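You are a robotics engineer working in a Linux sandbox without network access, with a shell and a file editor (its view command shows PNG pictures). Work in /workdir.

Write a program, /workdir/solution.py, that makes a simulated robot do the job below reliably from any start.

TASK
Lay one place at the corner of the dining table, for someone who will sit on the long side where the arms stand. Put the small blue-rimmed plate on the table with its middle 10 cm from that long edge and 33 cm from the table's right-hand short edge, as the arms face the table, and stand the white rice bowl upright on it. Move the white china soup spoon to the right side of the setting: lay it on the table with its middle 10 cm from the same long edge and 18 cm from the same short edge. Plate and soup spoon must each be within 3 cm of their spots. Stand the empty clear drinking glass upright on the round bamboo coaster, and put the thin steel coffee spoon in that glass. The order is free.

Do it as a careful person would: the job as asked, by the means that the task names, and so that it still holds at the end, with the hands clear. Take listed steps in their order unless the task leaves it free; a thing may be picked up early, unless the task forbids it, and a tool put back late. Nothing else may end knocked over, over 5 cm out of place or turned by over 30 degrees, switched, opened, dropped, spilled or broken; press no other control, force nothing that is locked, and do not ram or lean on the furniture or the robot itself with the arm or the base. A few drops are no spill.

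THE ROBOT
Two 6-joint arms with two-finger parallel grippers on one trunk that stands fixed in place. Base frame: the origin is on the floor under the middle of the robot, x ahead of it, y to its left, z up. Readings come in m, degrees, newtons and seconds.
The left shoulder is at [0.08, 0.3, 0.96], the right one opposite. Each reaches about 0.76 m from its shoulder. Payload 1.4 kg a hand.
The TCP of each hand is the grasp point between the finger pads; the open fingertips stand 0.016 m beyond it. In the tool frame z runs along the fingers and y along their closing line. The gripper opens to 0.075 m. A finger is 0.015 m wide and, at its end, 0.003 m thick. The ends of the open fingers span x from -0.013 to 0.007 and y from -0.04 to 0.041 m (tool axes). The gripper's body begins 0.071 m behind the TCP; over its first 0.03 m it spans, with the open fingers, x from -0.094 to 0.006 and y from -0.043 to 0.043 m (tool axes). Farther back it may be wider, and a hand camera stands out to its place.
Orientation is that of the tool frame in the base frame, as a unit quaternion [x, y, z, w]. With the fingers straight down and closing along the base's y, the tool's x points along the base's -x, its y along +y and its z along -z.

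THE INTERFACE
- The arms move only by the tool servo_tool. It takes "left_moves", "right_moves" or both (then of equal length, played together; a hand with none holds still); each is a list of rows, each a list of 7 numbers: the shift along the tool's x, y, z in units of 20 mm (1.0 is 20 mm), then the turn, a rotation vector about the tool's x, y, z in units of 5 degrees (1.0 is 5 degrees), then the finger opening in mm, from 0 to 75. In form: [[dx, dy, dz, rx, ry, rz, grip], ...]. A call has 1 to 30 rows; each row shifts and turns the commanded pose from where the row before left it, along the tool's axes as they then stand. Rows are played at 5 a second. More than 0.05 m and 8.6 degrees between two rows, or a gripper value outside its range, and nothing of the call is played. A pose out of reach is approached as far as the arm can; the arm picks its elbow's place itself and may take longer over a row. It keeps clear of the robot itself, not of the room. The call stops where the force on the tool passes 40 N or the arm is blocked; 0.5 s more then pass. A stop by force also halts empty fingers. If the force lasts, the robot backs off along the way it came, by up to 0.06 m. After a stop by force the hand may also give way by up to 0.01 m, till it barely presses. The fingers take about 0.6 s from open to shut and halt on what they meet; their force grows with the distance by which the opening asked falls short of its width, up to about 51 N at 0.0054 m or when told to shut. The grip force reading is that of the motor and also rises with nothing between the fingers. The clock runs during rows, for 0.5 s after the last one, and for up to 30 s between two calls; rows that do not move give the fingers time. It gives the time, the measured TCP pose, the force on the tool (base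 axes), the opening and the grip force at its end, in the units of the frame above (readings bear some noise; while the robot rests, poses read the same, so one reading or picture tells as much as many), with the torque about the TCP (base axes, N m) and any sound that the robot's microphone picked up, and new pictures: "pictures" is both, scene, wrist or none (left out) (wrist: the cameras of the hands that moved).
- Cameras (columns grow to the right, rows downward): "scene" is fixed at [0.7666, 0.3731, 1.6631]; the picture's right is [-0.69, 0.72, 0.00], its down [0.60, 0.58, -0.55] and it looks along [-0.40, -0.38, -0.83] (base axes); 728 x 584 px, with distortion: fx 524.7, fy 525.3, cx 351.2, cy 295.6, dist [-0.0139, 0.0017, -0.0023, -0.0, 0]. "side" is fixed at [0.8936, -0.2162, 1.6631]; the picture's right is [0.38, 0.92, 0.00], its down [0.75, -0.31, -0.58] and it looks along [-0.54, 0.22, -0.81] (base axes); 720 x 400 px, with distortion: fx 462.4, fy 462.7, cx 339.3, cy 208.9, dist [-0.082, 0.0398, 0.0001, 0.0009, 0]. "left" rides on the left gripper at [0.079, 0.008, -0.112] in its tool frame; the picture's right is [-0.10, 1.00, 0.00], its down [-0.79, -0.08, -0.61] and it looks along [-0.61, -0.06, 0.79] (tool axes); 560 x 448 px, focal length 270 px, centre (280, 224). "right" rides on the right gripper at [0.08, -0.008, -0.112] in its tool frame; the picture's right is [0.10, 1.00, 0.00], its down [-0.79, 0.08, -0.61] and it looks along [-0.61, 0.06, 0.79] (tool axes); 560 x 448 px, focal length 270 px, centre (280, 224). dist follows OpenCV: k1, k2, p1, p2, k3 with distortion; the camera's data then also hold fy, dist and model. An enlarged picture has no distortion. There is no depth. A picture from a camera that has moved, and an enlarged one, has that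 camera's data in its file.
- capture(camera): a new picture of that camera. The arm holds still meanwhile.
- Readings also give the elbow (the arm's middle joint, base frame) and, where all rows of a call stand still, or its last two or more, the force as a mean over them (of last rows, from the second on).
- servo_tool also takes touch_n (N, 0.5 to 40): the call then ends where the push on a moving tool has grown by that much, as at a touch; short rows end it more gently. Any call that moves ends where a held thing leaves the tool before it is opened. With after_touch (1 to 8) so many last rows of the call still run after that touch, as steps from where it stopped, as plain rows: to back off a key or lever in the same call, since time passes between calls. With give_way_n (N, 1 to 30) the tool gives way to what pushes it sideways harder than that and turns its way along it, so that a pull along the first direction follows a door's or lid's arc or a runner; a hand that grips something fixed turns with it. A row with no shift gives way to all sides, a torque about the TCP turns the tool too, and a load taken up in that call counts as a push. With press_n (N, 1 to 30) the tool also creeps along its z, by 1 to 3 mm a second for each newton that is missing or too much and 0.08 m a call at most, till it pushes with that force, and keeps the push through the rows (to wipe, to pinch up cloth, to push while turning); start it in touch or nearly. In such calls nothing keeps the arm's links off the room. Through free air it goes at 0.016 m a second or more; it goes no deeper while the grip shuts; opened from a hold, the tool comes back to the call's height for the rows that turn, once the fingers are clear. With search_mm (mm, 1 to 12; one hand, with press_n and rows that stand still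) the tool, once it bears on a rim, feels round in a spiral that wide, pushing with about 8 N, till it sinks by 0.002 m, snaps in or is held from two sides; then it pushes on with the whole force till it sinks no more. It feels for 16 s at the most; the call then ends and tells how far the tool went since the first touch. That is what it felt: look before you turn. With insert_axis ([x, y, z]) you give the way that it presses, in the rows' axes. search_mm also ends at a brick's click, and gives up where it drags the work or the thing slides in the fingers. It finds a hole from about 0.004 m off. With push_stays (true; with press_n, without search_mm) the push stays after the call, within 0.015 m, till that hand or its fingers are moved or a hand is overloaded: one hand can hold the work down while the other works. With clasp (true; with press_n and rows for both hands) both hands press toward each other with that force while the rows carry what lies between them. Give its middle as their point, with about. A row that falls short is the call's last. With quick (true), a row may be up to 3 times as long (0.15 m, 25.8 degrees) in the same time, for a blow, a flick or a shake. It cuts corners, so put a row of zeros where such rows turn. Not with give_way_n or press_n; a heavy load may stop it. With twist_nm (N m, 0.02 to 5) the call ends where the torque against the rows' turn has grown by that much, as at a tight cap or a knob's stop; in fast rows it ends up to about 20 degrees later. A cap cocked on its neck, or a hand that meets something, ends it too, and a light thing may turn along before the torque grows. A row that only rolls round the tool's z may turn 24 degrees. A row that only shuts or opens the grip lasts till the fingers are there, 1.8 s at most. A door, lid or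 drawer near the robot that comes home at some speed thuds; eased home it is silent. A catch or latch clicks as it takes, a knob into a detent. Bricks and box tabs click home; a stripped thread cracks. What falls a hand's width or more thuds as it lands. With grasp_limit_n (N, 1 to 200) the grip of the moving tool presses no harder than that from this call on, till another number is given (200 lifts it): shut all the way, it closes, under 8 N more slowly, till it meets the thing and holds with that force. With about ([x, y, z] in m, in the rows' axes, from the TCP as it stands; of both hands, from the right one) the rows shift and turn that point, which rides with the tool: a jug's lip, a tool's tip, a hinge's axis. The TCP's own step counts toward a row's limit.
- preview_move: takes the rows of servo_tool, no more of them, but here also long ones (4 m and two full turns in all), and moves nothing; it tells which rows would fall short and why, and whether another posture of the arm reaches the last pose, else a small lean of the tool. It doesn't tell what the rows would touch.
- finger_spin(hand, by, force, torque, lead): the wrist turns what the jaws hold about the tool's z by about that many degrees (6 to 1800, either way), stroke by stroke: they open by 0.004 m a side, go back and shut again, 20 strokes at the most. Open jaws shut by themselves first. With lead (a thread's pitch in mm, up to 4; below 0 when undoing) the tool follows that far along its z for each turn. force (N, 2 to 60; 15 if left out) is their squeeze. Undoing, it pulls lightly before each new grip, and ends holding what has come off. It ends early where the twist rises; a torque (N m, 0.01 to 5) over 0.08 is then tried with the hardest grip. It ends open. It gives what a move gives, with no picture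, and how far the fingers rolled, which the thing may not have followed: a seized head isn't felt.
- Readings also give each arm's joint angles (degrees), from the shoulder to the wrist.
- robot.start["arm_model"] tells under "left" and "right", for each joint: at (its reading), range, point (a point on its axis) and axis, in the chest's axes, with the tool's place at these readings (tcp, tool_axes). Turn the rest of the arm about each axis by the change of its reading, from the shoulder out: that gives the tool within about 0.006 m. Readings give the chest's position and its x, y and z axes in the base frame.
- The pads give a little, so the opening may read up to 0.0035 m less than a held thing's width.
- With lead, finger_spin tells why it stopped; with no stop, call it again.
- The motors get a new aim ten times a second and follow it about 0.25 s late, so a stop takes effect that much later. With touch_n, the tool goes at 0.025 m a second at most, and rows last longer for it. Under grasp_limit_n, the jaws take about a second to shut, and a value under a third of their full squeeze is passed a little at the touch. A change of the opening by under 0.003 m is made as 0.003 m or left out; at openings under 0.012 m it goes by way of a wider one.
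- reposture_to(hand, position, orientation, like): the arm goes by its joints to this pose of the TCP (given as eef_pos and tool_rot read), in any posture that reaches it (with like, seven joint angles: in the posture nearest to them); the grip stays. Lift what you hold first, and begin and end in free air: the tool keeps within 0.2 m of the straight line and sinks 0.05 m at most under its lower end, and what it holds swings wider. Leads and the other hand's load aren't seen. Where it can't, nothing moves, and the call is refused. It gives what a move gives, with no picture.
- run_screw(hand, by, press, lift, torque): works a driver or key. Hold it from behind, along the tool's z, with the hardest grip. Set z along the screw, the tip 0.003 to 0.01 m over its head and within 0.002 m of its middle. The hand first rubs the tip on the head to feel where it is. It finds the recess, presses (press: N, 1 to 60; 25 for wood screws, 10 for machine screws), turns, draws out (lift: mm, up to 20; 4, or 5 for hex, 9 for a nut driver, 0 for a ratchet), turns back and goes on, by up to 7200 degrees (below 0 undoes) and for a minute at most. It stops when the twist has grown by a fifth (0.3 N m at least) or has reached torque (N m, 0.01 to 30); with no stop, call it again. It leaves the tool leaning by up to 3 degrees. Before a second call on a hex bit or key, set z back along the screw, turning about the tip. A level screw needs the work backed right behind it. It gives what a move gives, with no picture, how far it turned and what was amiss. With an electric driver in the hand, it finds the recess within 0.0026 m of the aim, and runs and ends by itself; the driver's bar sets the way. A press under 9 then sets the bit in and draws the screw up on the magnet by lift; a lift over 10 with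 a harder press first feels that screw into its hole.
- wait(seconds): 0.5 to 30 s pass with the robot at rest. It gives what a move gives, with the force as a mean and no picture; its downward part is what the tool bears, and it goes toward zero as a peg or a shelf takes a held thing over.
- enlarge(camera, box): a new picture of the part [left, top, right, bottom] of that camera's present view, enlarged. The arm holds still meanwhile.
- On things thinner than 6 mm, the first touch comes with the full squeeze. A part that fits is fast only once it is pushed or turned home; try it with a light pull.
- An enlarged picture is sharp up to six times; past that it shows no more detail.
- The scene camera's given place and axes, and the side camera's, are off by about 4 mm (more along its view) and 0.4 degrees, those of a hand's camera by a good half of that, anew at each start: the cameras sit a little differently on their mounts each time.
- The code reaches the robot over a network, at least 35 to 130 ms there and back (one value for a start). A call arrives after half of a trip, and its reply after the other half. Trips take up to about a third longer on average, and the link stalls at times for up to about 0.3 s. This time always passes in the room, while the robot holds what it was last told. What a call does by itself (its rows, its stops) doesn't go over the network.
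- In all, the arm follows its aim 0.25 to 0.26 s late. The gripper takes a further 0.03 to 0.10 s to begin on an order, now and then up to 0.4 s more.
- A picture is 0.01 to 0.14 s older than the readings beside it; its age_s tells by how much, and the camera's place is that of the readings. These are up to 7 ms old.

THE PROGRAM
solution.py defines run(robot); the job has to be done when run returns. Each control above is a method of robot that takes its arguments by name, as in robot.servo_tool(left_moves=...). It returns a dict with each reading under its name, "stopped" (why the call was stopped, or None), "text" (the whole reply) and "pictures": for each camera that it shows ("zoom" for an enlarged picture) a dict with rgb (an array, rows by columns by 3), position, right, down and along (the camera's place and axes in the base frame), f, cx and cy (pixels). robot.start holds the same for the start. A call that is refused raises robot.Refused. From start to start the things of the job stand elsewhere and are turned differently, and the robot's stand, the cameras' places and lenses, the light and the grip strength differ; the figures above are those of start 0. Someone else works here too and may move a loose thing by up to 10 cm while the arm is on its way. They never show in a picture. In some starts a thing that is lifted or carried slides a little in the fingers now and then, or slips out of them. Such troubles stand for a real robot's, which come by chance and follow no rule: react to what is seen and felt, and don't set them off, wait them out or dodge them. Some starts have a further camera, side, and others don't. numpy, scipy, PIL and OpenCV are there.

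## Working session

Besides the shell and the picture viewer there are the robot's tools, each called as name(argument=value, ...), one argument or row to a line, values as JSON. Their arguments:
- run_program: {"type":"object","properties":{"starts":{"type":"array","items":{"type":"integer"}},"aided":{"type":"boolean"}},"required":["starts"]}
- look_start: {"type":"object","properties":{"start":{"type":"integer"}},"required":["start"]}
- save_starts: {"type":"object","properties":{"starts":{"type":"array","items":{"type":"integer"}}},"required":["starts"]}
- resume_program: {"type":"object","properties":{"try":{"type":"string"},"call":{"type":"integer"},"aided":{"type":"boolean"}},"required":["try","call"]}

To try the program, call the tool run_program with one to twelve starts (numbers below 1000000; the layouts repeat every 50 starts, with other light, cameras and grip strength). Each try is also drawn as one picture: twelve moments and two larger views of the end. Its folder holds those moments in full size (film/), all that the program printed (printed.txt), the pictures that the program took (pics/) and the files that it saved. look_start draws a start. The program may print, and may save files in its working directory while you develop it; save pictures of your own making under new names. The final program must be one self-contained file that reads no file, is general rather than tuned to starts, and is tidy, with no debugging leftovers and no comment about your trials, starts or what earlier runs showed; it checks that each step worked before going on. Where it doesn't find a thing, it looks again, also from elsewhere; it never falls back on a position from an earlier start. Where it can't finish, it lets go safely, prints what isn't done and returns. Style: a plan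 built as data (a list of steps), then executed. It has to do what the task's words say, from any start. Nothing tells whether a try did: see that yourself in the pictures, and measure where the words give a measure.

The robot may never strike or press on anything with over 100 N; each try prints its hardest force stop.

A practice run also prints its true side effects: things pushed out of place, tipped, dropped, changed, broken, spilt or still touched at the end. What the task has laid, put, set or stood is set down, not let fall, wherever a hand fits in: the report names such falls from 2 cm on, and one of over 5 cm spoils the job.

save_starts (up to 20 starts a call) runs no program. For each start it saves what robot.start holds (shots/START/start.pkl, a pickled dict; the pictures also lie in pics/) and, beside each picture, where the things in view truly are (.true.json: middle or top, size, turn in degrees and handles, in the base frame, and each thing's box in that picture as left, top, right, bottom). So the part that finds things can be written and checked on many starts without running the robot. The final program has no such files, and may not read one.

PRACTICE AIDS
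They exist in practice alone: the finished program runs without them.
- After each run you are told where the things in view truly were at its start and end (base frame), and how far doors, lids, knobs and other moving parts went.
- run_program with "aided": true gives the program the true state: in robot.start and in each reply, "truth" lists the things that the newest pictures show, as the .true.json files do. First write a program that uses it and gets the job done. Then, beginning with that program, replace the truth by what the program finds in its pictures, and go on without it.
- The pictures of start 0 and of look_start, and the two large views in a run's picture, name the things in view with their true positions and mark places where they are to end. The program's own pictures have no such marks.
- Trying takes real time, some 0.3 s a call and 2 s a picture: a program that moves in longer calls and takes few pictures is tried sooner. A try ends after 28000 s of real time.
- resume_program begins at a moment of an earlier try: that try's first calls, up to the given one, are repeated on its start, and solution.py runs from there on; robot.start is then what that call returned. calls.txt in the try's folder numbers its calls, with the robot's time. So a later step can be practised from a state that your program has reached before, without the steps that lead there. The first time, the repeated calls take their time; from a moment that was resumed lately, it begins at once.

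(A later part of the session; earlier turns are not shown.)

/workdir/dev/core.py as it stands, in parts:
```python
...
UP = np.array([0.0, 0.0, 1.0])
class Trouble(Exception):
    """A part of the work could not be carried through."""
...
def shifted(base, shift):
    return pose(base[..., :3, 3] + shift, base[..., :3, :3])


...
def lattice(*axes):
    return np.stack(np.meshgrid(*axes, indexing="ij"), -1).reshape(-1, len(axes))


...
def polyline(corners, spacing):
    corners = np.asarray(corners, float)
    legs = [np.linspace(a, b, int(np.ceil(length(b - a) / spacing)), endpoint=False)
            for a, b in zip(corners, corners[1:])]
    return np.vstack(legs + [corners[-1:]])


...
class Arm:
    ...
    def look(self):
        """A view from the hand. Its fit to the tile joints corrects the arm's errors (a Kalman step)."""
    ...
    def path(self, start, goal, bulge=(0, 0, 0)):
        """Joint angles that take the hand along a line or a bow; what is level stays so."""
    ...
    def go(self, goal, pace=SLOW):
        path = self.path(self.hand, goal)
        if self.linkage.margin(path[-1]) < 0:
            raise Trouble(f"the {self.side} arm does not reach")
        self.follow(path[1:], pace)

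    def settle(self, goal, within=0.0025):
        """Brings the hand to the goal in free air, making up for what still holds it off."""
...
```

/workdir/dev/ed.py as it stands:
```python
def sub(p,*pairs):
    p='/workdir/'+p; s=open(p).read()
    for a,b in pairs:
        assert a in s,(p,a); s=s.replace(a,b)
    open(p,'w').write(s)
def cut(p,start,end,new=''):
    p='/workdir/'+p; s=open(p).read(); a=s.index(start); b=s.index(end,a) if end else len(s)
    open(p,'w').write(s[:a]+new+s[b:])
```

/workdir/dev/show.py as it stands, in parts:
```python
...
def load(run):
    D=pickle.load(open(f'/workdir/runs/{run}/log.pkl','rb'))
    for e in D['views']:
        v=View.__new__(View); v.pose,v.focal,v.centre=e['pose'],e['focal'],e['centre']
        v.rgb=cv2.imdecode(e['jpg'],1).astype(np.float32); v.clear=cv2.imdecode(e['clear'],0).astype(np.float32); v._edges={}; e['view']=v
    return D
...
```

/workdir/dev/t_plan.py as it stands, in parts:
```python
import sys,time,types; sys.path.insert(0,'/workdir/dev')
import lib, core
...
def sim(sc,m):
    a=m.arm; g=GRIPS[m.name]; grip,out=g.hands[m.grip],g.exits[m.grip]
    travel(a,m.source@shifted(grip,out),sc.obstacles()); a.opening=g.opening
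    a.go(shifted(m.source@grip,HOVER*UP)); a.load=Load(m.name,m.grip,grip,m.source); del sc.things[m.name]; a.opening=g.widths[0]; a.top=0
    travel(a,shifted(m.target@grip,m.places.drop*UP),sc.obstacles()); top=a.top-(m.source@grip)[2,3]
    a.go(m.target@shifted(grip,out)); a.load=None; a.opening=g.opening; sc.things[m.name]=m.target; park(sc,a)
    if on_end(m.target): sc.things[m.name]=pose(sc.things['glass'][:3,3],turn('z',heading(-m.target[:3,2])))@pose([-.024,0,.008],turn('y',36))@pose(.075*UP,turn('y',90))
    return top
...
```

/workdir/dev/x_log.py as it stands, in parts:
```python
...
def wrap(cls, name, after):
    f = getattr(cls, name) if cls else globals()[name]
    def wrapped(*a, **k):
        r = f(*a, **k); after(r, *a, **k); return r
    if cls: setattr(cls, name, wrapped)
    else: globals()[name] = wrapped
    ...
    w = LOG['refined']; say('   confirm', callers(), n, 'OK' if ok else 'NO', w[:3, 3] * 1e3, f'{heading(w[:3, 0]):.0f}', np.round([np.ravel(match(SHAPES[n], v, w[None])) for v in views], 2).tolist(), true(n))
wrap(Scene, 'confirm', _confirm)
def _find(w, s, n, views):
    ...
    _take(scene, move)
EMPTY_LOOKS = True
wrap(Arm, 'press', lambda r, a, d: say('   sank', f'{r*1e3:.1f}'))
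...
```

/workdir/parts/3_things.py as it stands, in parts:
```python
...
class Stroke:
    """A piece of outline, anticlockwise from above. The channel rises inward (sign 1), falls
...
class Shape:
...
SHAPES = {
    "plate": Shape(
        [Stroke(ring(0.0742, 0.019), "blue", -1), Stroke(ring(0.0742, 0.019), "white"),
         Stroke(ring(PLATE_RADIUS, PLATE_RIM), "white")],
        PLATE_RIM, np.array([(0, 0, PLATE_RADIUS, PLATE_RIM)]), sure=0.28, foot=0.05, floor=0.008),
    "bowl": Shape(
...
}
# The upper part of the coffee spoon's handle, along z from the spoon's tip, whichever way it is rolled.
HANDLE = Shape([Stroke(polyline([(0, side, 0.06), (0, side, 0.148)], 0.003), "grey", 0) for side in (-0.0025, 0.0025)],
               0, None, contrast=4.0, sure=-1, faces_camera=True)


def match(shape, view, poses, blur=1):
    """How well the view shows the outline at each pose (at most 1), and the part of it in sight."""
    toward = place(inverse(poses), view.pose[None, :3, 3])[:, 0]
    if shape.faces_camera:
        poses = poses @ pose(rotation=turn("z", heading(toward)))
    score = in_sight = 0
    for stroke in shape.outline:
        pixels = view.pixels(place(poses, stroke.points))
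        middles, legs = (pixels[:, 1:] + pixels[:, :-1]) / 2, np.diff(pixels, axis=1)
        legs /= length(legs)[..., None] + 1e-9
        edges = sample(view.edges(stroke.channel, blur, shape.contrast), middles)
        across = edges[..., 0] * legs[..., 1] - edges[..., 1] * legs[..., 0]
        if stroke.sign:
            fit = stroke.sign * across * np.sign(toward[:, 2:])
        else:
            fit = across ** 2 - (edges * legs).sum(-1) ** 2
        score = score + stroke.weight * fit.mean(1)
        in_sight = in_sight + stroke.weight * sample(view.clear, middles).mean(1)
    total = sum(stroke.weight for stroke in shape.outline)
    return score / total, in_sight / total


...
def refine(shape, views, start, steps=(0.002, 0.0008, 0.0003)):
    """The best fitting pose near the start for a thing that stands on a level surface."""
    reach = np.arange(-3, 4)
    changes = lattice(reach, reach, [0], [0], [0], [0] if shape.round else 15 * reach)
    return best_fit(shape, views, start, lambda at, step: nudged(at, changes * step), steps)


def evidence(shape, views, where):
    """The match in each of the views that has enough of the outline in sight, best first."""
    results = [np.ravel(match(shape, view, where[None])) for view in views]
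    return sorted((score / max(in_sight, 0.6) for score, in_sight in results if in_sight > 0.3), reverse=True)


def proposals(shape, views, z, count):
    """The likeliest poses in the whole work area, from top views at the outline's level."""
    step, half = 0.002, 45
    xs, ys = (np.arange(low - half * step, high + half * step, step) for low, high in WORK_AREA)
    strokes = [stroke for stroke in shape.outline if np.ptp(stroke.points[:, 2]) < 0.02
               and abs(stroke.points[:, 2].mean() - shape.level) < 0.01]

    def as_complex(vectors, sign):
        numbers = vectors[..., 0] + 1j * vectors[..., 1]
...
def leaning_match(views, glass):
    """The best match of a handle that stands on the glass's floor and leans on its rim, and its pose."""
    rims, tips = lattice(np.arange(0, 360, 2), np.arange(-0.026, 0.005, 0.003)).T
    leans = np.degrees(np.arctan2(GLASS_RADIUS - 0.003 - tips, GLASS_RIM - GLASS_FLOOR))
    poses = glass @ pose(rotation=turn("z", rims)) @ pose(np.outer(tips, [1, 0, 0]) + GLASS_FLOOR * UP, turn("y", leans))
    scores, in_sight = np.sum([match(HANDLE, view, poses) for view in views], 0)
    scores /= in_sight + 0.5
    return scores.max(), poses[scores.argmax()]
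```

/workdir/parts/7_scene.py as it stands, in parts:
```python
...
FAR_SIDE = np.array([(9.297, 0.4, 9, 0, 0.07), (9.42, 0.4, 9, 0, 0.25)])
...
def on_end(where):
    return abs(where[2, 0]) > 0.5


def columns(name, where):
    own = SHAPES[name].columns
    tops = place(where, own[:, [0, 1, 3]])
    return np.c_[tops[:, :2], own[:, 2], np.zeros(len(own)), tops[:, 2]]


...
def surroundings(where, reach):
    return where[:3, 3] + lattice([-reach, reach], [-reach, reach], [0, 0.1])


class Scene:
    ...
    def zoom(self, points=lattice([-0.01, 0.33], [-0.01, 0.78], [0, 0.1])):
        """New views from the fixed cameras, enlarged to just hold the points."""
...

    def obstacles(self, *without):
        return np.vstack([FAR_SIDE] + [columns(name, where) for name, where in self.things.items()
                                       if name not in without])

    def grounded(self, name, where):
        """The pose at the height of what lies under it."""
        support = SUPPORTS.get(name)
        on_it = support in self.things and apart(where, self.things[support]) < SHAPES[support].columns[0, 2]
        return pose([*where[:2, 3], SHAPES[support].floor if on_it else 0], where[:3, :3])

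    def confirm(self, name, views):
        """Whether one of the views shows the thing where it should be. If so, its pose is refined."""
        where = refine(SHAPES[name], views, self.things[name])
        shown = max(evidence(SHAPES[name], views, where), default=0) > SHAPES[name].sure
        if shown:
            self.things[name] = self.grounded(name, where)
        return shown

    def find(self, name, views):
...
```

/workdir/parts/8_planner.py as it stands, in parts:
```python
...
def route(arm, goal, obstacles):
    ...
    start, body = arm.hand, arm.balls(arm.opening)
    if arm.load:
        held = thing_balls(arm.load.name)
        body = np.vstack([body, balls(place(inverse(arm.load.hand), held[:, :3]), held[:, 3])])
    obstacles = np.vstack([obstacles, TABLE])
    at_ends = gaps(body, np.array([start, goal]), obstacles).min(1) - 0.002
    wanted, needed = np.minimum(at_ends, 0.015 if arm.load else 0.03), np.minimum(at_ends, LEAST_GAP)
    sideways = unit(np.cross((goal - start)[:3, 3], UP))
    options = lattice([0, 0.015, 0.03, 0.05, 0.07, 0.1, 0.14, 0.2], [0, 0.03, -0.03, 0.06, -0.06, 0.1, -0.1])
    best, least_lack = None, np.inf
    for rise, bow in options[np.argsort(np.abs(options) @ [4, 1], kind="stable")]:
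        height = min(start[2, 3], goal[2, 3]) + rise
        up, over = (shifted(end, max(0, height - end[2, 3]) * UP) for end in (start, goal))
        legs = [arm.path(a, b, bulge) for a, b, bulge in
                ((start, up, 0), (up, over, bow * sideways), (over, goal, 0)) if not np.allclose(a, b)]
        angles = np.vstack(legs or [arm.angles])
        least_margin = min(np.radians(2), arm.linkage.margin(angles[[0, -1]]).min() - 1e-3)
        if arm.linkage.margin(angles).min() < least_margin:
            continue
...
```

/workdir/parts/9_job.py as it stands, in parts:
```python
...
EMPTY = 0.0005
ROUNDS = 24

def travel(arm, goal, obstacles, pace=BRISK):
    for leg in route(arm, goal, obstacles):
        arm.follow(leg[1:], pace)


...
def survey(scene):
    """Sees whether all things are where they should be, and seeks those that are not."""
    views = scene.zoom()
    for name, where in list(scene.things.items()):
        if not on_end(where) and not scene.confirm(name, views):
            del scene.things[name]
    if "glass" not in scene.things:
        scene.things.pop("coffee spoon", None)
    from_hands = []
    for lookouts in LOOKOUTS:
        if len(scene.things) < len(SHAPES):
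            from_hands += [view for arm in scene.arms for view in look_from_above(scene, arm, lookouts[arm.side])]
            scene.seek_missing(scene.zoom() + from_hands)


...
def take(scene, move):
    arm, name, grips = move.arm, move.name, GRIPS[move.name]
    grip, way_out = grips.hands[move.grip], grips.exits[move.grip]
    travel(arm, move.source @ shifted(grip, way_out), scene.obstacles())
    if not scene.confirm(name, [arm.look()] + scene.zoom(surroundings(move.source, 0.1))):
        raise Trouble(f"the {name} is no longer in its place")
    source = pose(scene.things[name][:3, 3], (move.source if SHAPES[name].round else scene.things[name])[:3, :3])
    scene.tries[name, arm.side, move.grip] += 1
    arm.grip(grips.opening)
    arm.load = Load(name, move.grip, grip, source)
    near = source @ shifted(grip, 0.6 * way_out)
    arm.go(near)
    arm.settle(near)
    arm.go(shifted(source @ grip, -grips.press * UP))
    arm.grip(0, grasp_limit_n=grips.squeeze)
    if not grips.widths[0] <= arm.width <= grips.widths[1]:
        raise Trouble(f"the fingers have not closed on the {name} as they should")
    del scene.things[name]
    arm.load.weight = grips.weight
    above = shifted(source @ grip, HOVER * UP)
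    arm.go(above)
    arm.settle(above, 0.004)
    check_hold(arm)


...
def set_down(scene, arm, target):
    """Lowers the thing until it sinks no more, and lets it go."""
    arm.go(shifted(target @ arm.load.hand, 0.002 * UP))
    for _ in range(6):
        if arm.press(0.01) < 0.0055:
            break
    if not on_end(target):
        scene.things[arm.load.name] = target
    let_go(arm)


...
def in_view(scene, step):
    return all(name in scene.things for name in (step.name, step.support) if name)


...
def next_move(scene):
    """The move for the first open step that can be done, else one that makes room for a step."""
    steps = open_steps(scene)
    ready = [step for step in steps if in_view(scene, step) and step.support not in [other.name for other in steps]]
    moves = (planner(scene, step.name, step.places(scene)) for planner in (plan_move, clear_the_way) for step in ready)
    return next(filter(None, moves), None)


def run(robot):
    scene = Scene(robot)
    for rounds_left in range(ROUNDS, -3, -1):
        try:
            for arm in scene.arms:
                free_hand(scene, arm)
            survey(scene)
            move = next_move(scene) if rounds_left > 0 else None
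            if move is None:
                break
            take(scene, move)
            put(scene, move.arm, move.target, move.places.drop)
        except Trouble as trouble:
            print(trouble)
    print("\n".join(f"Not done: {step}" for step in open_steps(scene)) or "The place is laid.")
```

```bash
cd /workdir && python - <<'E'
import sys; sys.path.insert(0,'/workdir/dev')
from ed import *
cut('parts/3_things.py',"# The upper part of the coffee","\n\ndef match(",'''# The upper part of the coffee spoon's handle, along z from the spoon's tip, whichever way it is rolled.
HANDLE = Shape([Stroke(polyline([(0, side, 0.08), (0, side, 0.148)], 0.003), "grey", 0) for side in (-0.003, 0.003)],
               0, None, contrast=2.0, sure=0.24, faces_camera=True)
''')
sub('parts/3_things.py',("lattice(np.arange(0, 360, 2), np.arange(-0.026, 0.005, 0.003))","lattice(np.arange(360), np.arange(-0.028, -0.015, 0.002))"))
sub('parts/7_scene.py',('''    def obstacles(self, *without):
        return np.vstack([FAR_SIDE] + [columns(name, where) for name, where in self.things.items()
                                       if name not in without])
''','''    def obstacles(self, *without):
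        """The room that the other things take. A spoon that stands in the glass goes with it."""
        return np.vstack([FAR_SIDE] + [columns(name, where) for name, where in self.things.items()
                                       if name not in without and not (on_end(where) and "glass" in without)])

    def forget(self, name):
        self.things = {other: where for other, where in self.things.items()
                       if other != name and not (on_end(where) and name == "glass")}
'''))
sub('parts/8_planner.py',("[0, 0.03, -0.03, 0.06, -0.06, 0.1, -0.1])","np.arange(-0.15, 0.151, 0.03))"),("np.abs(options) @ [4, 1]","np.abs(options) @ [5, 1]"))
sub('parts/9_job.py',('''            del scene.things[name]
    if "glass" not in scene.things:
        scene.things.pop("coffee spoon", None)
''','''            scene.forget(name)
'''),("    del scene.things[name]\n    arm.load.weight","    scene.forget(name)\n    arm.load.weight"),
("arm.go(shifted(target @ arm.load.hand, 0.002 * UP))","arm.go(shifted(target @ arm.load.hand, -0.002 * UP))"),
('''    arm.settle(near)
''','''    arm.settle(near)
    scene.watch(name, arm)
'''),
('''    scene.tries[name, arm.side, move.grip] += 1
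''',''),
('''    travel(arm, move.source @ shifted(grip, way_out), scene.obstacles())
''','''    scene.tries.update([name, (name, arm.side, move.grip)])
    travel(arm, move.source @ shifted(grip, way_out), scene.obstacles())
'''),
("ROUNDS = 24","MOST_TRIES = 7"),
("    ready = [step for step in steps if in_view(scene, step) and step.support not in [other.name for other in steps]]\n",
"""    ready = [step for step in steps if in_view(scene, step) and scene.tries[step.name] < MOST_TRIES
             and step.support not in [other.name for other in steps]]
"""),
("range(ROUNDS, -3, -1)","range(25, -3, -1)"),
("        except Trouble as trouble:","        except (Trouble, robot.Refused) as trouble:"),
)
sub('parts/9_job.py',("    scene.watch(name, arm)\n",'''    if not scene.shows(name, [arm.look()]) and not scene.shows(name, scene.zoom(surroundings(source, 0.1))):
        raise Trouble(f"the {name} is no longer in its place")
'''))
sub('parts/7_scene.py',('''    def confirm(self, name, views):
        """Whether one of the views shows the thing where it should be. If so, its pose is refined."""
        where = refine(SHAPES[name], views, self.things[name])
        shown = max(evidence(SHAPES[name], views, where), default=0) > SHAPES[name].sure
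        if shown:
            self.things[name] = self.grounded(name, where)
        return shown
''','''    def shows(self, name, views):
        """Whether one of the views shows the thing where it should be."""
        return sighting(SHAPES[name], views, self.things[name]) is not None

    def confirm(self, name, views):
        """The same, and the thing's pose is refined."""
        where = sighting(SHAPES[name], views, self.things[name])
        if where is not None:
            self.things[name] = self.grounded(name, where)
        return where is not None
'''))
sub('parts/3_things.py',('''def proposals(''','''def sighting(shape, views, expected):
    """The thing's pose, if one of the views shows it within millimetres of the expected one."""
    where = refine(shape, views, expected)
    return where if max(evidence(shape, views, where), default=0) > shape.sure else None


def proposals('''))
sub('dev/x_log.py',("wrap(Scene, 'confirm', _confirm)","wrap(Scene, 'confirm', _confirm); wrap(Scene, 'shows', _confirm)"),("EMPTY_LOOKS = True","EMPTY_LOOKS = False"))
sub('dev/t_plan.py',("del sc.things[m.name]","sc.forget(m.name)"))
E
python dev/build.py dev/x_log.py && python dev/t_plan.py > /tmp/p.txt; grep -c . /tmp/p.txt; grep "OPEN\|TROUBLE" /tmp/p.txt; grep -v "glass . [0-9.]* t[0-9]* z[23]" /tmp/p.txt | cut -c1-40
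```

```text
40
 1 | glass r 0.1 t50 z7 | coffee r 0.3 t
 4 | glass r 0.1 t50 z7 | coffee r 0.3 t
22 | glass r 0.1 t50 z8 | coffee r 0.6 t
23 | glass r 0.1 t50 z8 | coffee l 1.5 t
37 | glass r 0.6 t55 z8 | coffee r 2.5 t
```

run_program(
  starts=[9,10,11,12,13,14,15,16,17,18,19,20],
  aided=true,
)

```text
start 9: the program ran to its end; ended at 244 s after 156 calls; force stops 0; side effects: none; picture: runs/010_start9/film.png
truly, at the start (base frame, m): small plate middle [0.582, 0.263, 0.771], turned 0.0 degrees; child rice bowl middle [0.647, -0.131, 0.788], turned 94.0 degrees; china spoon middle [0.461, 0.153, 0.769], turned 90.0 degrees; juice glass middle [0.445, -0.17, 0.803], turned -116.0 degrees; bamboo coaster middle [0.65, 0.08, 0.763], turned 0.0 degrees; coffee spoon middle [0.524, 0.045, 0.765], turned 93.0 degrees; filled dough ball middle [0.765, 0.27, 0.78], turned 0.0 degrees; mangosteen middle [0.76, -0.19, 0.782], turned 0.0 degrees; tea cup middle [0.735, 0.13, 0.783], turned 0.0 degrees; tea cup middle [0.735, 0.06, 0.783], turned 80.0 degrees; guava middle [0.76, -0.08, 0.793], turned 0.0 degrees; stone mortar middle [0.8, 0.43, 0.796], turned 0.0 degrees
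truly, at the end (base frame, m): small plate middle [0.512, 0.052, 0.771], turned -8.0 degrees; child rice bowl middle [0.512, 0.054, 0.796], turned 120.0 degrees; china spoon middle [0.509, -0.1, 0.769], turned 0.0 degrees; juice glass middle [0.646, 0.077, 0.809], turned -86.0 degrees; bamboo coaster middle [0.65, 0.08, 0.763], turned 0.0 degrees; coffee spoon middle [0.66, 0.09, 0.835], turned -154.0 degrees
truly, parts that move: scale needle turns from 0 (shut) to 360 (open) degrees: 0.2 at the start, 0.2 to 0.2 on the way, 0.2 at the end; scale pan slides from -2 (shut) to 22 (open) mm: 0 at the start, 0 to 0 on the way, 0 at the end
[156] The place is laid.

start 10: the program ran to its end; ended at 281 s after 183 calls; force stops 0; side effects: none; picture: runs/010_start10/film.png
truly, at the start (base frame, m): small plate middle [0.648, 0.251, 0.771], turned -90.0 degrees; dining table top [0.545, 0.72, 0.76], turned 0.0 degrees; child rice bowl middle [0.632, -0.1, 0.788], turned 0.0 degrees; china spoon middle [0.456, 0.175, 0.769], turned 90.0 degrees; juice glass middle [0.51, -0.177, 0.803], turned -156.0 degrees; bamboo coaster middle [0.65, 0.08, 0.763], turned 0.0 degrees; coffee spoon middle [0.48, -0.055, 0.765], turned 2.0 degrees; filled dough ball middle [0.765, 0.27, 0.78], turned 0.0 degrees; mangosteen middle [0.76, -0.19, 0.782], turned 0.0 degrees; tea cup middle [0.735, 0.13, 0.783], turned 0.0 degrees; tea cup middle [0.735, 0.06, 0.783], turned 80.0 degrees; guava middle [0.76, -0.08, 0.793], turned 0.0 degrees; stone mortar middle [0.8, 0.43, 0.796], turned 0.0 degrees
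truly, at the end (base frame, m): small plate middle [0.511, 0.052, 0.771], turned -96.0 degrees; dining table top [0.545, 0.72, 0.76], turned 0.0 degrees; child rice bowl middle [0.511, 0.054, 0.796], turned 14.0 degrees; china spoon middle [0.511, -0.099, 0.769], turned 18.0 degrees; juice glass middle [0.647, 0.076, 0.809], turned -132.0 degrees; bamboo coaster middle [0.65, 0.08, 0.763], turned 0.0 degrees; coffee spoon middle [0.663, 0.086, 0.835], turned -148.0 degrees
truly, parts that move: scale needle turns from 0 (shut) to 360 (open) degrees: 0.2 at the start, 0.2 to 0.2 on the way, 0.2 at the end; scale pan slides from -2 (shut) to 22 (open) mm: 0 at the start, 0 to 0 on the way, 0 at the end
[183] The place is laid.

start 11: the program ran to its end; ended at 256 s after 164 calls; force stops 0; side effects: none; picture: runs/010_start11/film.png
truly, at the start (base frame, m): small plate middle [0.62, 0.22, 0.771], turned 0.0 degrees; dining table top [0.545, 0.67, 0.76], turned 0.0 degrees; child rice bowl middle [0.64, -0.225, 0.788], turned 160.0 degrees; china spoon middle [0.446, 0.192, 0.769], turned 90.0 degrees; juice glass middle [0.449, -0.289, 0.803], turned -55.0 degrees; bamboo coaster middle [0.65, 0.03, 0.763], turned 0.0 degrees; coffee spoon middle [0.472, -0.116, 0.765], turned -60.0 degrees; mangosteen middle [0.76, -0.24, 0.782], turned 0.0 degrees; filled dough ball middle [0.765, 0.22, 0.78], turned 0.0 degrees; guava middle [0.76, -0.13, 0.793], turned 0.0 degrees; tea cup middle [0.735, 0.08, 0.783], turned 0.0 degrees; stone mortar middle [0.8, 0.38, 0.796], turned 0.0 degrees
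truly, at the end (base frame, m): small plate middle [0.512, 0.003, 0.771], turned -14.0 degrees; dining table top [0.545, 0.67, 0.76], turned 0.0 degrees; child rice bowl middle [0.511, -0.001, 0.796], turned -180.0 degrees; china spoon middle [0.514, -0.149, 0.769], turned 0.0 degrees; juice glass middle [0.65, 0.03, 0.809], turned -25.0 degrees; bamboo coaster middle [0.65, 0.03, 0.763], turned 0.0 degrees; coffee spoon middle [0.665, 0.035, 0.834], turned -154.0 degrees
truly, parts that move: scale needle turns from 0 (shut) to 360 (open) degrees: 0.2 at the start, 0.2 to 0.2 on the way, 0.2 at the end; scale pan slides from -2 (shut) to 22 (open) mm: 0 at the start, 0 to 0 on the way, 0 at the end
[164] The place is laid.

start 12: the program ran to its end; ended at 220 s after 148 calls; force stops 0; side effects: none; picture: runs/010_start12/film.png
truly, at the start (base frame, m): small plate middle [0.57, 0.27, 0.771], turned 0.0 degrees; dining table top [0.495, 0.72, 0.76], turned 0.0 degrees; child rice bowl middle [0.565, -0.135, 0.788], turned 1.0 degrees; china spoon middle [0.497, 0.097, 0.769], turned 90.0 degrees; juice glass middle [0.423, -0.159, 0.803], turned 171.0 degrees; bamboo coaster middle [0.6, 0.08, 0.763], turned 0.0 degrees; coffee spoon middle [0.401, 0.013, 0.765], turned -127.0 degrees; filled dough ball middle [0.715, 0.27, 0.78], turned 0.0 degrees; mangosteen middle [0.71, -0.19, 0.782], turned 0.0 degrees; tea cup middle [0.685, 0.13, 0.783], turned 0.0 degrees; stone mortar middle [0.75, 0.43, 0.796], turned 0.0 degrees; tea cup middle [0.685, 0.06, 0.783], turned 80.0 degrees; guava middle [0.71, -0.08, 0.793], turned 0.0 degrees; tea cup middle [0.753, 0.13, 0.783], turned 40.0 degrees; tea cup middle [0.753, 0.06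, 0.783], turned 120.0 degrees
truly, at the end (base frame, m): small plate middle [0.464, 0.052, 0.771], turned -8.0 degrees; dining table top [0.495, 0.72, 0.76], turned 0.0 degrees; child rice bowl middle [0.468, 0.05, 0.796], turned 22.0 degrees; china spoon middle [0.461, -0.097, 0.769], turned 18.0 degrees; juice glass middle [0.596, 0.081, 0.809], turned -159.0 degrees; bamboo coaster middle [0.6, 0.08, 0.763], turned 0.0 degrees; coffee spoon middle [0.61, 0.07, 0.834], turned 152.0 degrees
truly, parts that move: scale needle turns from 0 (shut) to 360 (open) degrees: 0.2 at the start, 0.2 to 0.2 on the way, 0.2 at the end; scale pan slides from -2 (shut) to 22 (open) mm: 0 at the start, 0 to 0 on the way, 0 at the end
[148] The place is laid.

start 13: the program ran to its end; ended at 273 s after 179 calls; force stops 1, the hardest at 40 N; side effects: none; picture: runs/010_start13/film.png
truly, at the start (base frame, m): small plate middle [0.57, 0.17, 0.771], turned 0.0 degrees; dining table top [0.495, 0.62, 0.76], turned 0.0 degrees; child rice bowl middle [0.582, -0.287, 0.788], turned -33.0 degrees; china spoon middle [0.42, 0.156, 0.769], turned 90.0 degrees; juice glass middle [0.433, -0.3, 0.803], turned -130.0 degrees; bamboo coaster middle [0.6, -0.02, 0.763], turned 0.0 degrees; coffee spoon middle [0.503, -0.117, 0.765], turned -5.0 degrees; mangosteen middle [0.71, -0.29, 0.782], turned 0.0 degrees; guava middle [0.71, -0.18, 0.793], turned 0.0 degrees; filled dough ball middle [0.715, 0.17, 0.78], turned 0.0 degrees; stone mortar middle [0.75, 0.33, 0.796], turned 0.0 degrees; tea cup middle [0.685, -0.04, 0.783], turned 80.0 degrees; tea cup middle [0.685, 0.03, 0.783], turned 0.0 degrees; table gas stove knob middle [0.735, 0.548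, 0.808], turned to 0.0 degrees (shut 0.0, open 150.0); gas lock lever middle [0.766, 0.534, 0.853], turned to 90.0 degrees (shut 0.0, open 90.0)
truly, at the end (base frame, m): small plate middle [0.461, -0.048, 0.771], turned -30.0 degrees; dining table top [0.495, 0.62, 0.76], turned 0.0 degrees; child rice bowl middle [0.465, -0.048, 0.796], turned -9.0 degrees; china spoon middle [0.462, -0.199, 0.769], turned 0.0 degrees; juice glass middle [0.595, -0.024, 0.809], turned -100.0 degrees; bamboo coaster middle [0.6, -0.02, 0.763], turned 0.0 degrees; coffee spoon middle [0.611, -0.015, 0.835], turned -159.0 degrees
truly, parts that move: table gas stove knob turns from 0 (shut) to 150 (open) degrees: 0 at the start, 0 to 0 on the way, 0 at the end; gas lock lever turns from 0 (shut) to 90 (open) degrees: 90 at the start, 90 to 90 on the way, 90 at the end; scale needle turns from 0 (shut) to 360 (open) degrees: 0.2 at the start, 0.2 to 0.2 on the way, 0.2 at the end; scale pan slides from -2 (shut) to 22 (open) mm: 0 at the start, 0 to 0 on the way, 0 at the end
[126] the left arm stopped: stopped in row 14 (left hand): the force on the tool passed its limit at 40 N (the readings are from after the stop); the commanded pose is now the measured one
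[179] The place is laid.

start 14: the program ran to its end; ended at 304 s after 197 calls; force stops 0; side effects: none; picture: runs/010_start14/film.png
truly, at the start (base frame, m): small plate middle [0.57, 0.17, 0.771], turned 0.0 degrees; dining table top [0.495, 0.62, 0.76], turned 0.0 degrees; child rice bowl middle [0.591, -0.232, 0.788], turned -85.0 degrees; china spoon middle [0.378, 0.134, 0.769], turned 90.0 degrees; juice glass middle [0.47, -0.328, 0.803], turned -21.0 degrees; bamboo coaster middle [0.6, -0.02, 0.763], turned 0.0 degrees; coffee spoon middle [0.426, -0.094, 0.765], turned 43.0 degrees; mangosteen middle [0.71, -0.29, 0.782], turned 0.0 degrees; guava middle [0.71, -0.18, 0.793], turned 0.0 degrees; filled dough ball middle [0.715, 0.17, 0.78], turned 0.0 degrees; stone mortar middle [0.75, 0.33, 0.796], turned 0.0 degrees; tea cup middle [0.685, -0.04, 0.783], turned 80.0 degrees; tea cup middle [0.685, 0.03, 0.783], turned 0.0 degrees; table gas stove knob middle [0.735, 0.548, 0.808], turned to 0.0 degrees (shut 0.0, open 150.0); gas lock lever middle [0.766, 0.534, 0.853], turned to 90.0 degrees (shut 0.0, open 90.0)
truly, at the end (base frame, m): small plate middle [0.461, -0.048, 0.771], turned -29.0 degrees; dining table top [0.495, 0.62, 0.76], turned 0.0 degrees; child rice bowl middle [0.461, -0.047, 0.796], turned -56.0 degrees; china spoon middle [0.463, -0.198, 0.769], turned 0.0 degrees; juice glass middle [0.595, -0.023, 0.809], turned 9.0 degrees; bamboo coaster middle [0.6, -0.02, 0.763], turned 0.0 degrees; coffee spoon middle [0.605, -0.01, 0.835], turned -148.0 degrees
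truly, parts that move: table gas stove knob turns from 0 (shut) to 150 (open) degrees: 0 at the start, 0 to 0 on the way, 0 at the end; gas lock lever turns from 0 (shut) to 90 (open) degrees: 90 at the start, 90 to 90 on the way, 90 at the end; scale needle turns from 0 (shut) to 360 (open) degrees: 0.2 at the start, 0.2 to 0.2 on the way, 0.2 at the end; scale pan slides from -2 (shut) to 22 (open) mm: 0 at the start, 0 to 0 on the way, 0 at the end
[47] the coffee spoon is no longer in its place
[197] The place is laid.

start 15: the program ran to its end; ended at 125 s after 83 calls; force stops 0; side effects: none; picture: runs/010_start15/film.png
truly, at the start (base frame, m): small plate middle [0.62, 0.17, 0.771], turned 0.0 degrees; dining table top [0.545, 0.62, 0.76], turned 0.0 degrees; child rice bowl middle [0.635, -0.22, 0.788], turned -91.0 degrees; china spoon middle [0.46, 0.135, 0.769], turned 90.0 degrees; juice glass middle [0.449, -0.297, 0.803], turned -28.0 degrees; bamboo coaster middle [0.65, -0.02, 0.763], turned 0.0 degrees; coffee spoon middle [0.502, -0.081, 0.765], turned -163.0 degrees; mangosteen middle [0.76, -0.29, 0.782], turned 0.0 degrees; guava middle [0.76, -0.18, 0.793], turned 0.0 degrees; filled dough ball middle [0.765, 0.17, 0.78], turned 0.0 degrees; stone mortar middle [0.8, 0.33, 0.796], turned 0.0 degrees; tea cup middle [0.735, -0.04, 0.783], turned 80.0 degrees
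truly, at the end (base frame, m): small plate middle [0.62, 0.17, 0.771], turned 0.0 degrees; dining table top [0.545, 0.62, 0.76], turned 0.0 degrees; child rice bowl middle [0.635, -0.22, 0.788], turned -91.0 degrees; china spoon middle [0.46, 0.135, 0.769], turned 90.0 degrees; juice glass middle [0.65, -0.023, 0.809], turned -5.0 degrees; bamboo coaster middle [0.65, -0.02, 0.763], turned 0.0 degrees; coffee spoon middle [0.663, -0.013, 0.835], turned -155.0 degrees; tea cup middle [0.735, -0.04, 0.783], turned 80.0 degrees; tea cup middle [0.735, 0.03, 0.783], turned 0.0 degrees; tea cup middle [0.803, -0.04, 0.783], turned 120.0 degrees; guava middle [0.76, -0.18, 0.793], turned 0.0 degrees; tea cup middle [0.803, 0.03, 0.783], turned 40.0 degrees; filled dough ball middle [0.765, 0.17, 0.78], turned 0.0 degrees; mangosteen middle [0.76, -0.29, 0.782], turned 0.0 degrees; scale needle middle [0.891, -0.2, 0.872], turned to 0.2 degrees (shut 0.0, open 360.0); dial scale middle [0.98, -0.2, 0.846], turned -90.0 degrees
truly, parts that move: scale needle turns from 0 (shut) to 360 (open) degrees: 0.2 at the start, 0.2 to 0.2 on the way, 0.2 at the end; scale pan slides from -2 (shut) to 22 (open) mm: 0 at the start, 0 to 0 on the way, 0 at the end
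[21] the glass is no longer in its place
[83] no clear way for the right hand
[83] no clear way for the right hand
[83] no clear way for the right hand
[83] no clear way for the right hand
[83] no clear way for the right hand
[83] no clear way for the right hand
[83] no clear way for the right hand
[83] no clear way for the right hand
[83] no clear way for the right hand
[83] no clear way for the right hand
[83] no clear way for the right hand
[83] no clear way for the right hand
[83] no clear way for the right hand
[83] no clear way for the right hand
[83] no clear way for the right hand
[83] no clear way for the right hand
[83] no clear way for the right hand
[83] no clear way for the right hand
[83] no clear way for the right hand
[83] no clear way for the right hand
[83] no clear way for the right hand
[83] no clear way for the right hand
[83] no clear way for the right hand
[83] no clear way for the right hand
[83] no clear way for the right hand
[83] Not done: put the coffee spoon in the glass
Not done: lay the soup spoon 10 cm and 18 cm from the edges
Not done: lay the plate 10 cm and 33 cm from the edges
Not done: stand the bowl on the plate

start 16: the program ran to its end; ended at 530 s after 346 calls; force stops 0; side effects: none; picture: runs/010_start16/film.png
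truly, at the start (base frame, m): small plate middle [0.52, 0.206, 0.771], turned -1.0 degrees; dining table top [0.445, 0.67, 0.76], turned 0.0 degrees; child rice bowl middle [0.526, -0.2, 0.788], turned -75.0 degrees; china spoon middle [0.375, 0.101, 0.769], turned 90.0 degrees; juice glass middle [0.361, -0.254, 0.803], turned 130.0 degrees; bamboo coaster middle [0.55, 0.03, 0.763], turned 0.0 degrees; coffee spoon middle [0.398, -0.115, 0.765], turned 108.0 degrees; mangosteen middle [0.66, -0.24, 0.782], turned 0.0 degrees; filled dough ball middle [0.665, 0.22, 0.78], turned 0.0 degrees; guava middle [0.66, -0.13, 0.793], turned 0.0 degrees; stone mortar middle [0.7, 0.38, 0.796], turned 0.0 degrees; tea cup middle [0.635, 0.08, 0.783], turned 0.0 degrees; tea cup middle [0.635, 0.01, 0.783], turned 80.0 degrees; tea cup middle [0.703, 0.08, 0.783], turned 40.0 degrees; scale needle middle [0.791, -0.15, 0.872], turned to 0.2 degrees (shut 0.0, open 360.0); table gas stove knob middle [0.685, 0.598, 0.808], turned to 0.0 degrees (shut 0.0, open 150.0)
truly, at the end (base frame, m): small plate middle [0.454, 0.163, 0.771], turned 2.0 degrees; dining table top [0.445, 0.67, 0.76], turned 0.0 degrees; child rice bowl middle [0.526, -0.2, 0.788], turned -75.0 degrees; china spoon middle [0.41, -0.149, 0.769], turned -1.0 degrees; juice glass middle [0.547, 0.03, 0.809], turned 166.0 degrees; bamboo coaster middle [0.55, 0.03, 0.763], turned 0.0 degrees; coffee spoon middle [0.566, 0.03, 0.835], turned -167.0 degrees
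truly, parts that move: scale needle turns from 0 (shut) to 360 (open) degrees: 0.2 at the start, 0.2 to 0.2 on the way, 0.2 at the end; table gas stove knob turns from 0 (shut) to 150 (open) degrees: 0 at the start, 0 to 0 on the way, 0 at the end; scale pan slides from -2 (shut) to 22 (open) mm: 0 at the start, 0 to 0 on the way, 0 at the end
[119] the left arm stopped: left hand out of reach, approached as far as the arm can
[129] the left arm stopped: left hand out of reach, approached as far as the arm can
[148] the right arm stopped: right hand out of reach, approached as far as the arm can
[187] the right arm stopped: right hand out of reach, approached as far as the arm can
[224] the right arm stopped: right hand out of reach, approached as far as the arm can
[261] the right arm stopped: right hand out of reach, approached as far as the arm can
[297] the right arm stopped: right hand out of reach, approached as far as the arm can
[330] the right arm stopped: right hand out of reach, approached as far as the arm can
[346] Not done: lay the plate 10 cm and 33 cm from the edges
Not done: stand the bowl on the plate

start 17: the program ran to its end; ended at 249 s after 172 calls; force stops 0; side effects: none; picture: runs/010_start17/film.png
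truly, at the start (base frame, m): small plate middle [0.62, 0.22, 0.771], turned 0.0 degrees; dining table top [0.545, 0.67, 0.76], turned 0.0 degrees; child rice bowl middle [0.632, -0.15, 0.788], turned 0.0 degrees; china spoon middle [0.448, 0.174, 0.769], turned 90.0 degrees; juice glass middle [0.553, -0.268, 0.803], turned 100.0 degrees; bamboo coaster middle [0.65, 0.03, 0.763], turned 0.0 degrees; coffee spoon middle [0.454, -0.068, 0.765], turned -119.0 degrees; mangosteen middle [0.76, -0.24, 0.782], turned 0.0 degrees; filled dough ball middle [0.765, 0.22, 0.78], turned 0.0 degrees; guava middle [0.76, -0.13, 0.793], turned 0.0 degrees; tea cup middle [0.735, 0.08, 0.783], turned 0.0 degrees; stone mortar middle [0.8, 0.38, 0.796], turned 0.0 degrees
truly, at the end (base frame, m): small plate middle [0.512, 0.0, 0.771], turned -23.0 degrees; dining table top [0.545, 0.67, 0.76], turned 0.0 degrees; child rice bowl middle [0.517, 0.0, 0.796], turned -5.0 degrees; china spoon middle [0.514, -0.148, 0.769], turned 18.0 degrees; juice glass middle [0.648, 0.031, 0.809], turned 125.0 degrees; bamboo coaster middle [0.65, 0.03, 0.763], turned 0.0 degrees; coffee spoon middle [0.662, 0.041, 0.834], turned -146.0 degrees
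truly, parts that move: scale needle turns from 0 (shut) to 360 (open) degrees: 0.2 at the start, 0.2 to 0.2 on the way, 0.2 at the end; scale pan slides from -2 (shut) to 22 (open) mm: 0 at the start, 0 to 0 on the way, 0 at the end
[21] the glass is no longer in its place
[172] The place is laid.

start 18: the program ran to its end; ended at 291 s after 193 calls; force stops 0; side effects: none; picture: runs/010_start18/film.png
truly, at the start (base frame, m): small plate middle [0.573, 0.196, 0.771], turned -92.0 degrees; dining table top [0.495, 0.62, 0.76], turned 0.0 degrees; child rice bowl middle [0.594, -0.237, 0.788], turned -98.0 degrees; china spoon middle [0.407, 0.134, 0.769], turned 90.0 degrees; juice glass middle [0.427, -0.255, 0.803], turned 8.0 degrees; bamboo coaster middle [0.6, -0.02, 0.763], turned 0.0 degrees; coffee spoon middle [0.435, -0.133, 0.765], turned 43.0 degrees; mangosteen middle [0.71, -0.29, 0.782], turned 0.0 degrees; guava middle [0.71, -0.18, 0.793], turned 0.0 degrees; filled dough ball middle [0.715, 0.17, 0.78], turned 0.0 degrees; stone mortar middle [0.75, 0.33, 0.796], turned 0.0 degrees; tea cup middle [0.685, -0.04, 0.783], turned 80.0 degrees; tea cup middle [0.685, 0.03, 0.783], turned 0.0 degrees; table gas stove knob middle [0.735, 0.548, 0.808], turned to 0.0 degrees (shut 0.0, open 150.0); gas lock lever middle [0.766, 0.534, 0.853], turned to 90.0 degrees (shut 0.0, open 90.0)
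truly, at the end (base frame, m): small plate middle [0.46, -0.049, 0.771], turned -122.0 degrees; dining table top [0.495, 0.62, 0.76], turned 0.0 degrees; child rice bowl middle [0.46, -0.049, 0.796], turned -70.0 degrees; china spoon middle [0.461, -0.2, 0.769], turned 0.0 degrees; juice glass middle [0.601, -0.015, 0.809], turned 37.0 degrees; bamboo coaster middle [0.6, -0.02, 0.763], turned 0.0 degrees; coffee spoon middle [0.615, -0.005, 0.835], turned -148.0 degrees
truly, parts that move: table gas stove knob turns from 0 (shut) to 150 (open) degrees: 0 at the start, 0 to 0 on the way, 0 at the end; gas lock lever turns from 0 (shut) to 90 (open) degrees: 90 at the start, 90 to 90 on the way, 90 at the end; scale needle turns from 0 (shut) to 360 (open) degrees: 0.2 at the start, 0.2 to 0.2 on the way, 0.2 at the end; scale pan slides from -2 (shut) to 22 (open) mm: 0 at the start, 0 to 0 on the way, 0 at the end
[21] the glass is no longer in its place
[193] The place is laid.

start 19: the program ran to its end; ended at 274 s after 185 calls; force stops 0; side effects: none; picture: runs/010_start19/film.png
truly, at the start (base frame, m): small plate middle [0.599, 0.217, 0.771], turned -89.0 degrees; dining table top [0.495, 0.67, 0.76], turned 0.0 degrees; child rice bowl middle [0.538, -0.216, 0.788], turned 66.0 degrees; china spoon middle [0.448, 0.131, 0.769], turned 90.0 degrees; juice glass middle [0.396, -0.208, 0.803], turned -115.0 degrees; bamboo coaster middle [0.6, 0.03, 0.763], turned 0.0 degrees; coffee spoon middle [0.423, -0.088, 0.765], turned 169.0 degrees; mangosteen middle [0.71, -0.24, 0.782], turned 0.0 degrees; filled dough ball middle [0.715, 0.22, 0.78], turned 0.0 degrees; guava middle [0.71, -0.13, 0.793], turned 0.0 degrees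; stone mortar middle [0.75, 0.38, 0.796], turned 0.0 degrees; tea cup middle [0.685, 0.08, 0.783], turned 0.0 degrees; tea cup middle [0.685, 0.01, 0.783], turned 80.0 degrees; tea cup middle [0.753, 0.08, 0.783], turned 40.0 degrees
truly, at the end (base frame, m): small plate middle [0.465, 0.001, 0.771], turned -126.0 degrees; dining table top [0.495, 0.67, 0.76], turned 0.0 degrees; child rice bowl middle [0.469, 0.006, 0.796], turned 86.0 degrees; china spoon middle [0.46, -0.148, 0.769], turned 7.0 degrees; juice glass middle [0.596, 0.03, 0.809], turned -84.0 degrees; bamboo coaster middle [0.6, 0.03, 0.763], turned 0.0 degrees; coffee spoon middle [0.61, 0.041, 0.834], turned -150.0 degrees
truly, parts that move: scale needle turns from 0 (shut) to 360 (open) degrees: 0.2 at the start, 0.2 to 0.2 on the way, 0.2 at the end; scale pan slides from -2 (shut) to 22 (open) mm: 0 at the start, 0 to 0 on the way, 0 at the end; table gas stove knob turns from 0 (shut) to 150 (open) degrees: 0 at the start, 0 to 0 on the way, 0 at the end
[90] the right arm stopped: stopped in row 8 (right hand): the held thing left the tool; the commanded pose is now the measured one
[185] The place is laid.

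start 20: the program ran to its end; ended at 271 s after 175 calls; force stops 0; side effects: none; picture: runs/010_start20/film.png
truly, at the start (base frame, m): small plate middle [0.519, 0.149, 0.771], turned -179.0 degrees; dining table top [0.495, 0.62, 0.76], turned 0.0 degrees; child rice bowl middle [0.599, -0.236, 0.788], turned 3.0 degrees; china spoon middle [0.379, 0.186, 0.769], turned 90.0 degrees; juice glass middle [0.444, -0.258, 0.803], turned 45.0 degrees; bamboo coaster middle [0.6, -0.02, 0.763], turned 0.0 degrees; coffee spoon middle [0.463, -0.089, 0.765], turned 24.0 degrees; mangosteen middle [0.71, -0.29, 0.782], turned 0.0 degrees; guava middle [0.71, -0.18, 0.793], turned 0.0 degrees; filled dough ball middle [0.715, 0.17, 0.78], turned 0.0 degrees; stone mortar middle [0.75, 0.33, 0.796], turned 0.0 degrees; tea cup middle [0.685, -0.04, 0.783], turned 80.0 degrees; tea cup middle [0.685, 0.03, 0.783], turned 0.0 degrees; table gas stove knob middle [0.735, 0.548, 0.808], turned to 0.0 degrees (shut 0.0, open 150.0); gas lock lever middle [0.766, 0.534, 0.853], turned to 90.0 degrees (shut 0.0, open 90.0)
truly, at the end (base frame, m): small plate middle [0.462, -0.053, 0.771], turned 167.0 degrees; dining table top [0.495, 0.62, 0.76], turned 0.0 degrees; child rice bowl middle [0.468, -0.045, 0.796], turned 35.0 degrees; china spoon middle [0.46, -0.201, 0.769], turned 0.0 degrees; juice glass middle [0.595, -0.018, 0.809], turned 81.0 degrees; bamboo coaster middle [0.6, -0.02, 0.763], turned 0.0 degrees; coffee spoon middle [0.608, -0.03, 0.835], turned 146.0 degrees
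truly, parts that move: table gas stove knob turns from 0 (shut) to 150 (open) degrees: 0 at the start, 0 to 0 on the way, 0 at the end; gas lock lever turns from 0 (shut) to 90 (open) degrees: 90 at the start, 90 to 90 on the way, 90 at the end; scale needle turns from 0 (shut) to 360 (open) degrees: 0.2 at the start, 0.2 to 0.2 on the way, 0.2 at the end; scale pan slides from -2 (shut) to 22 (open) mm: 0 at the start, 0 to 0 on the way, 0 at the end
[48] the coffee spoon is no longer in its place
[175] The place is laid.
```

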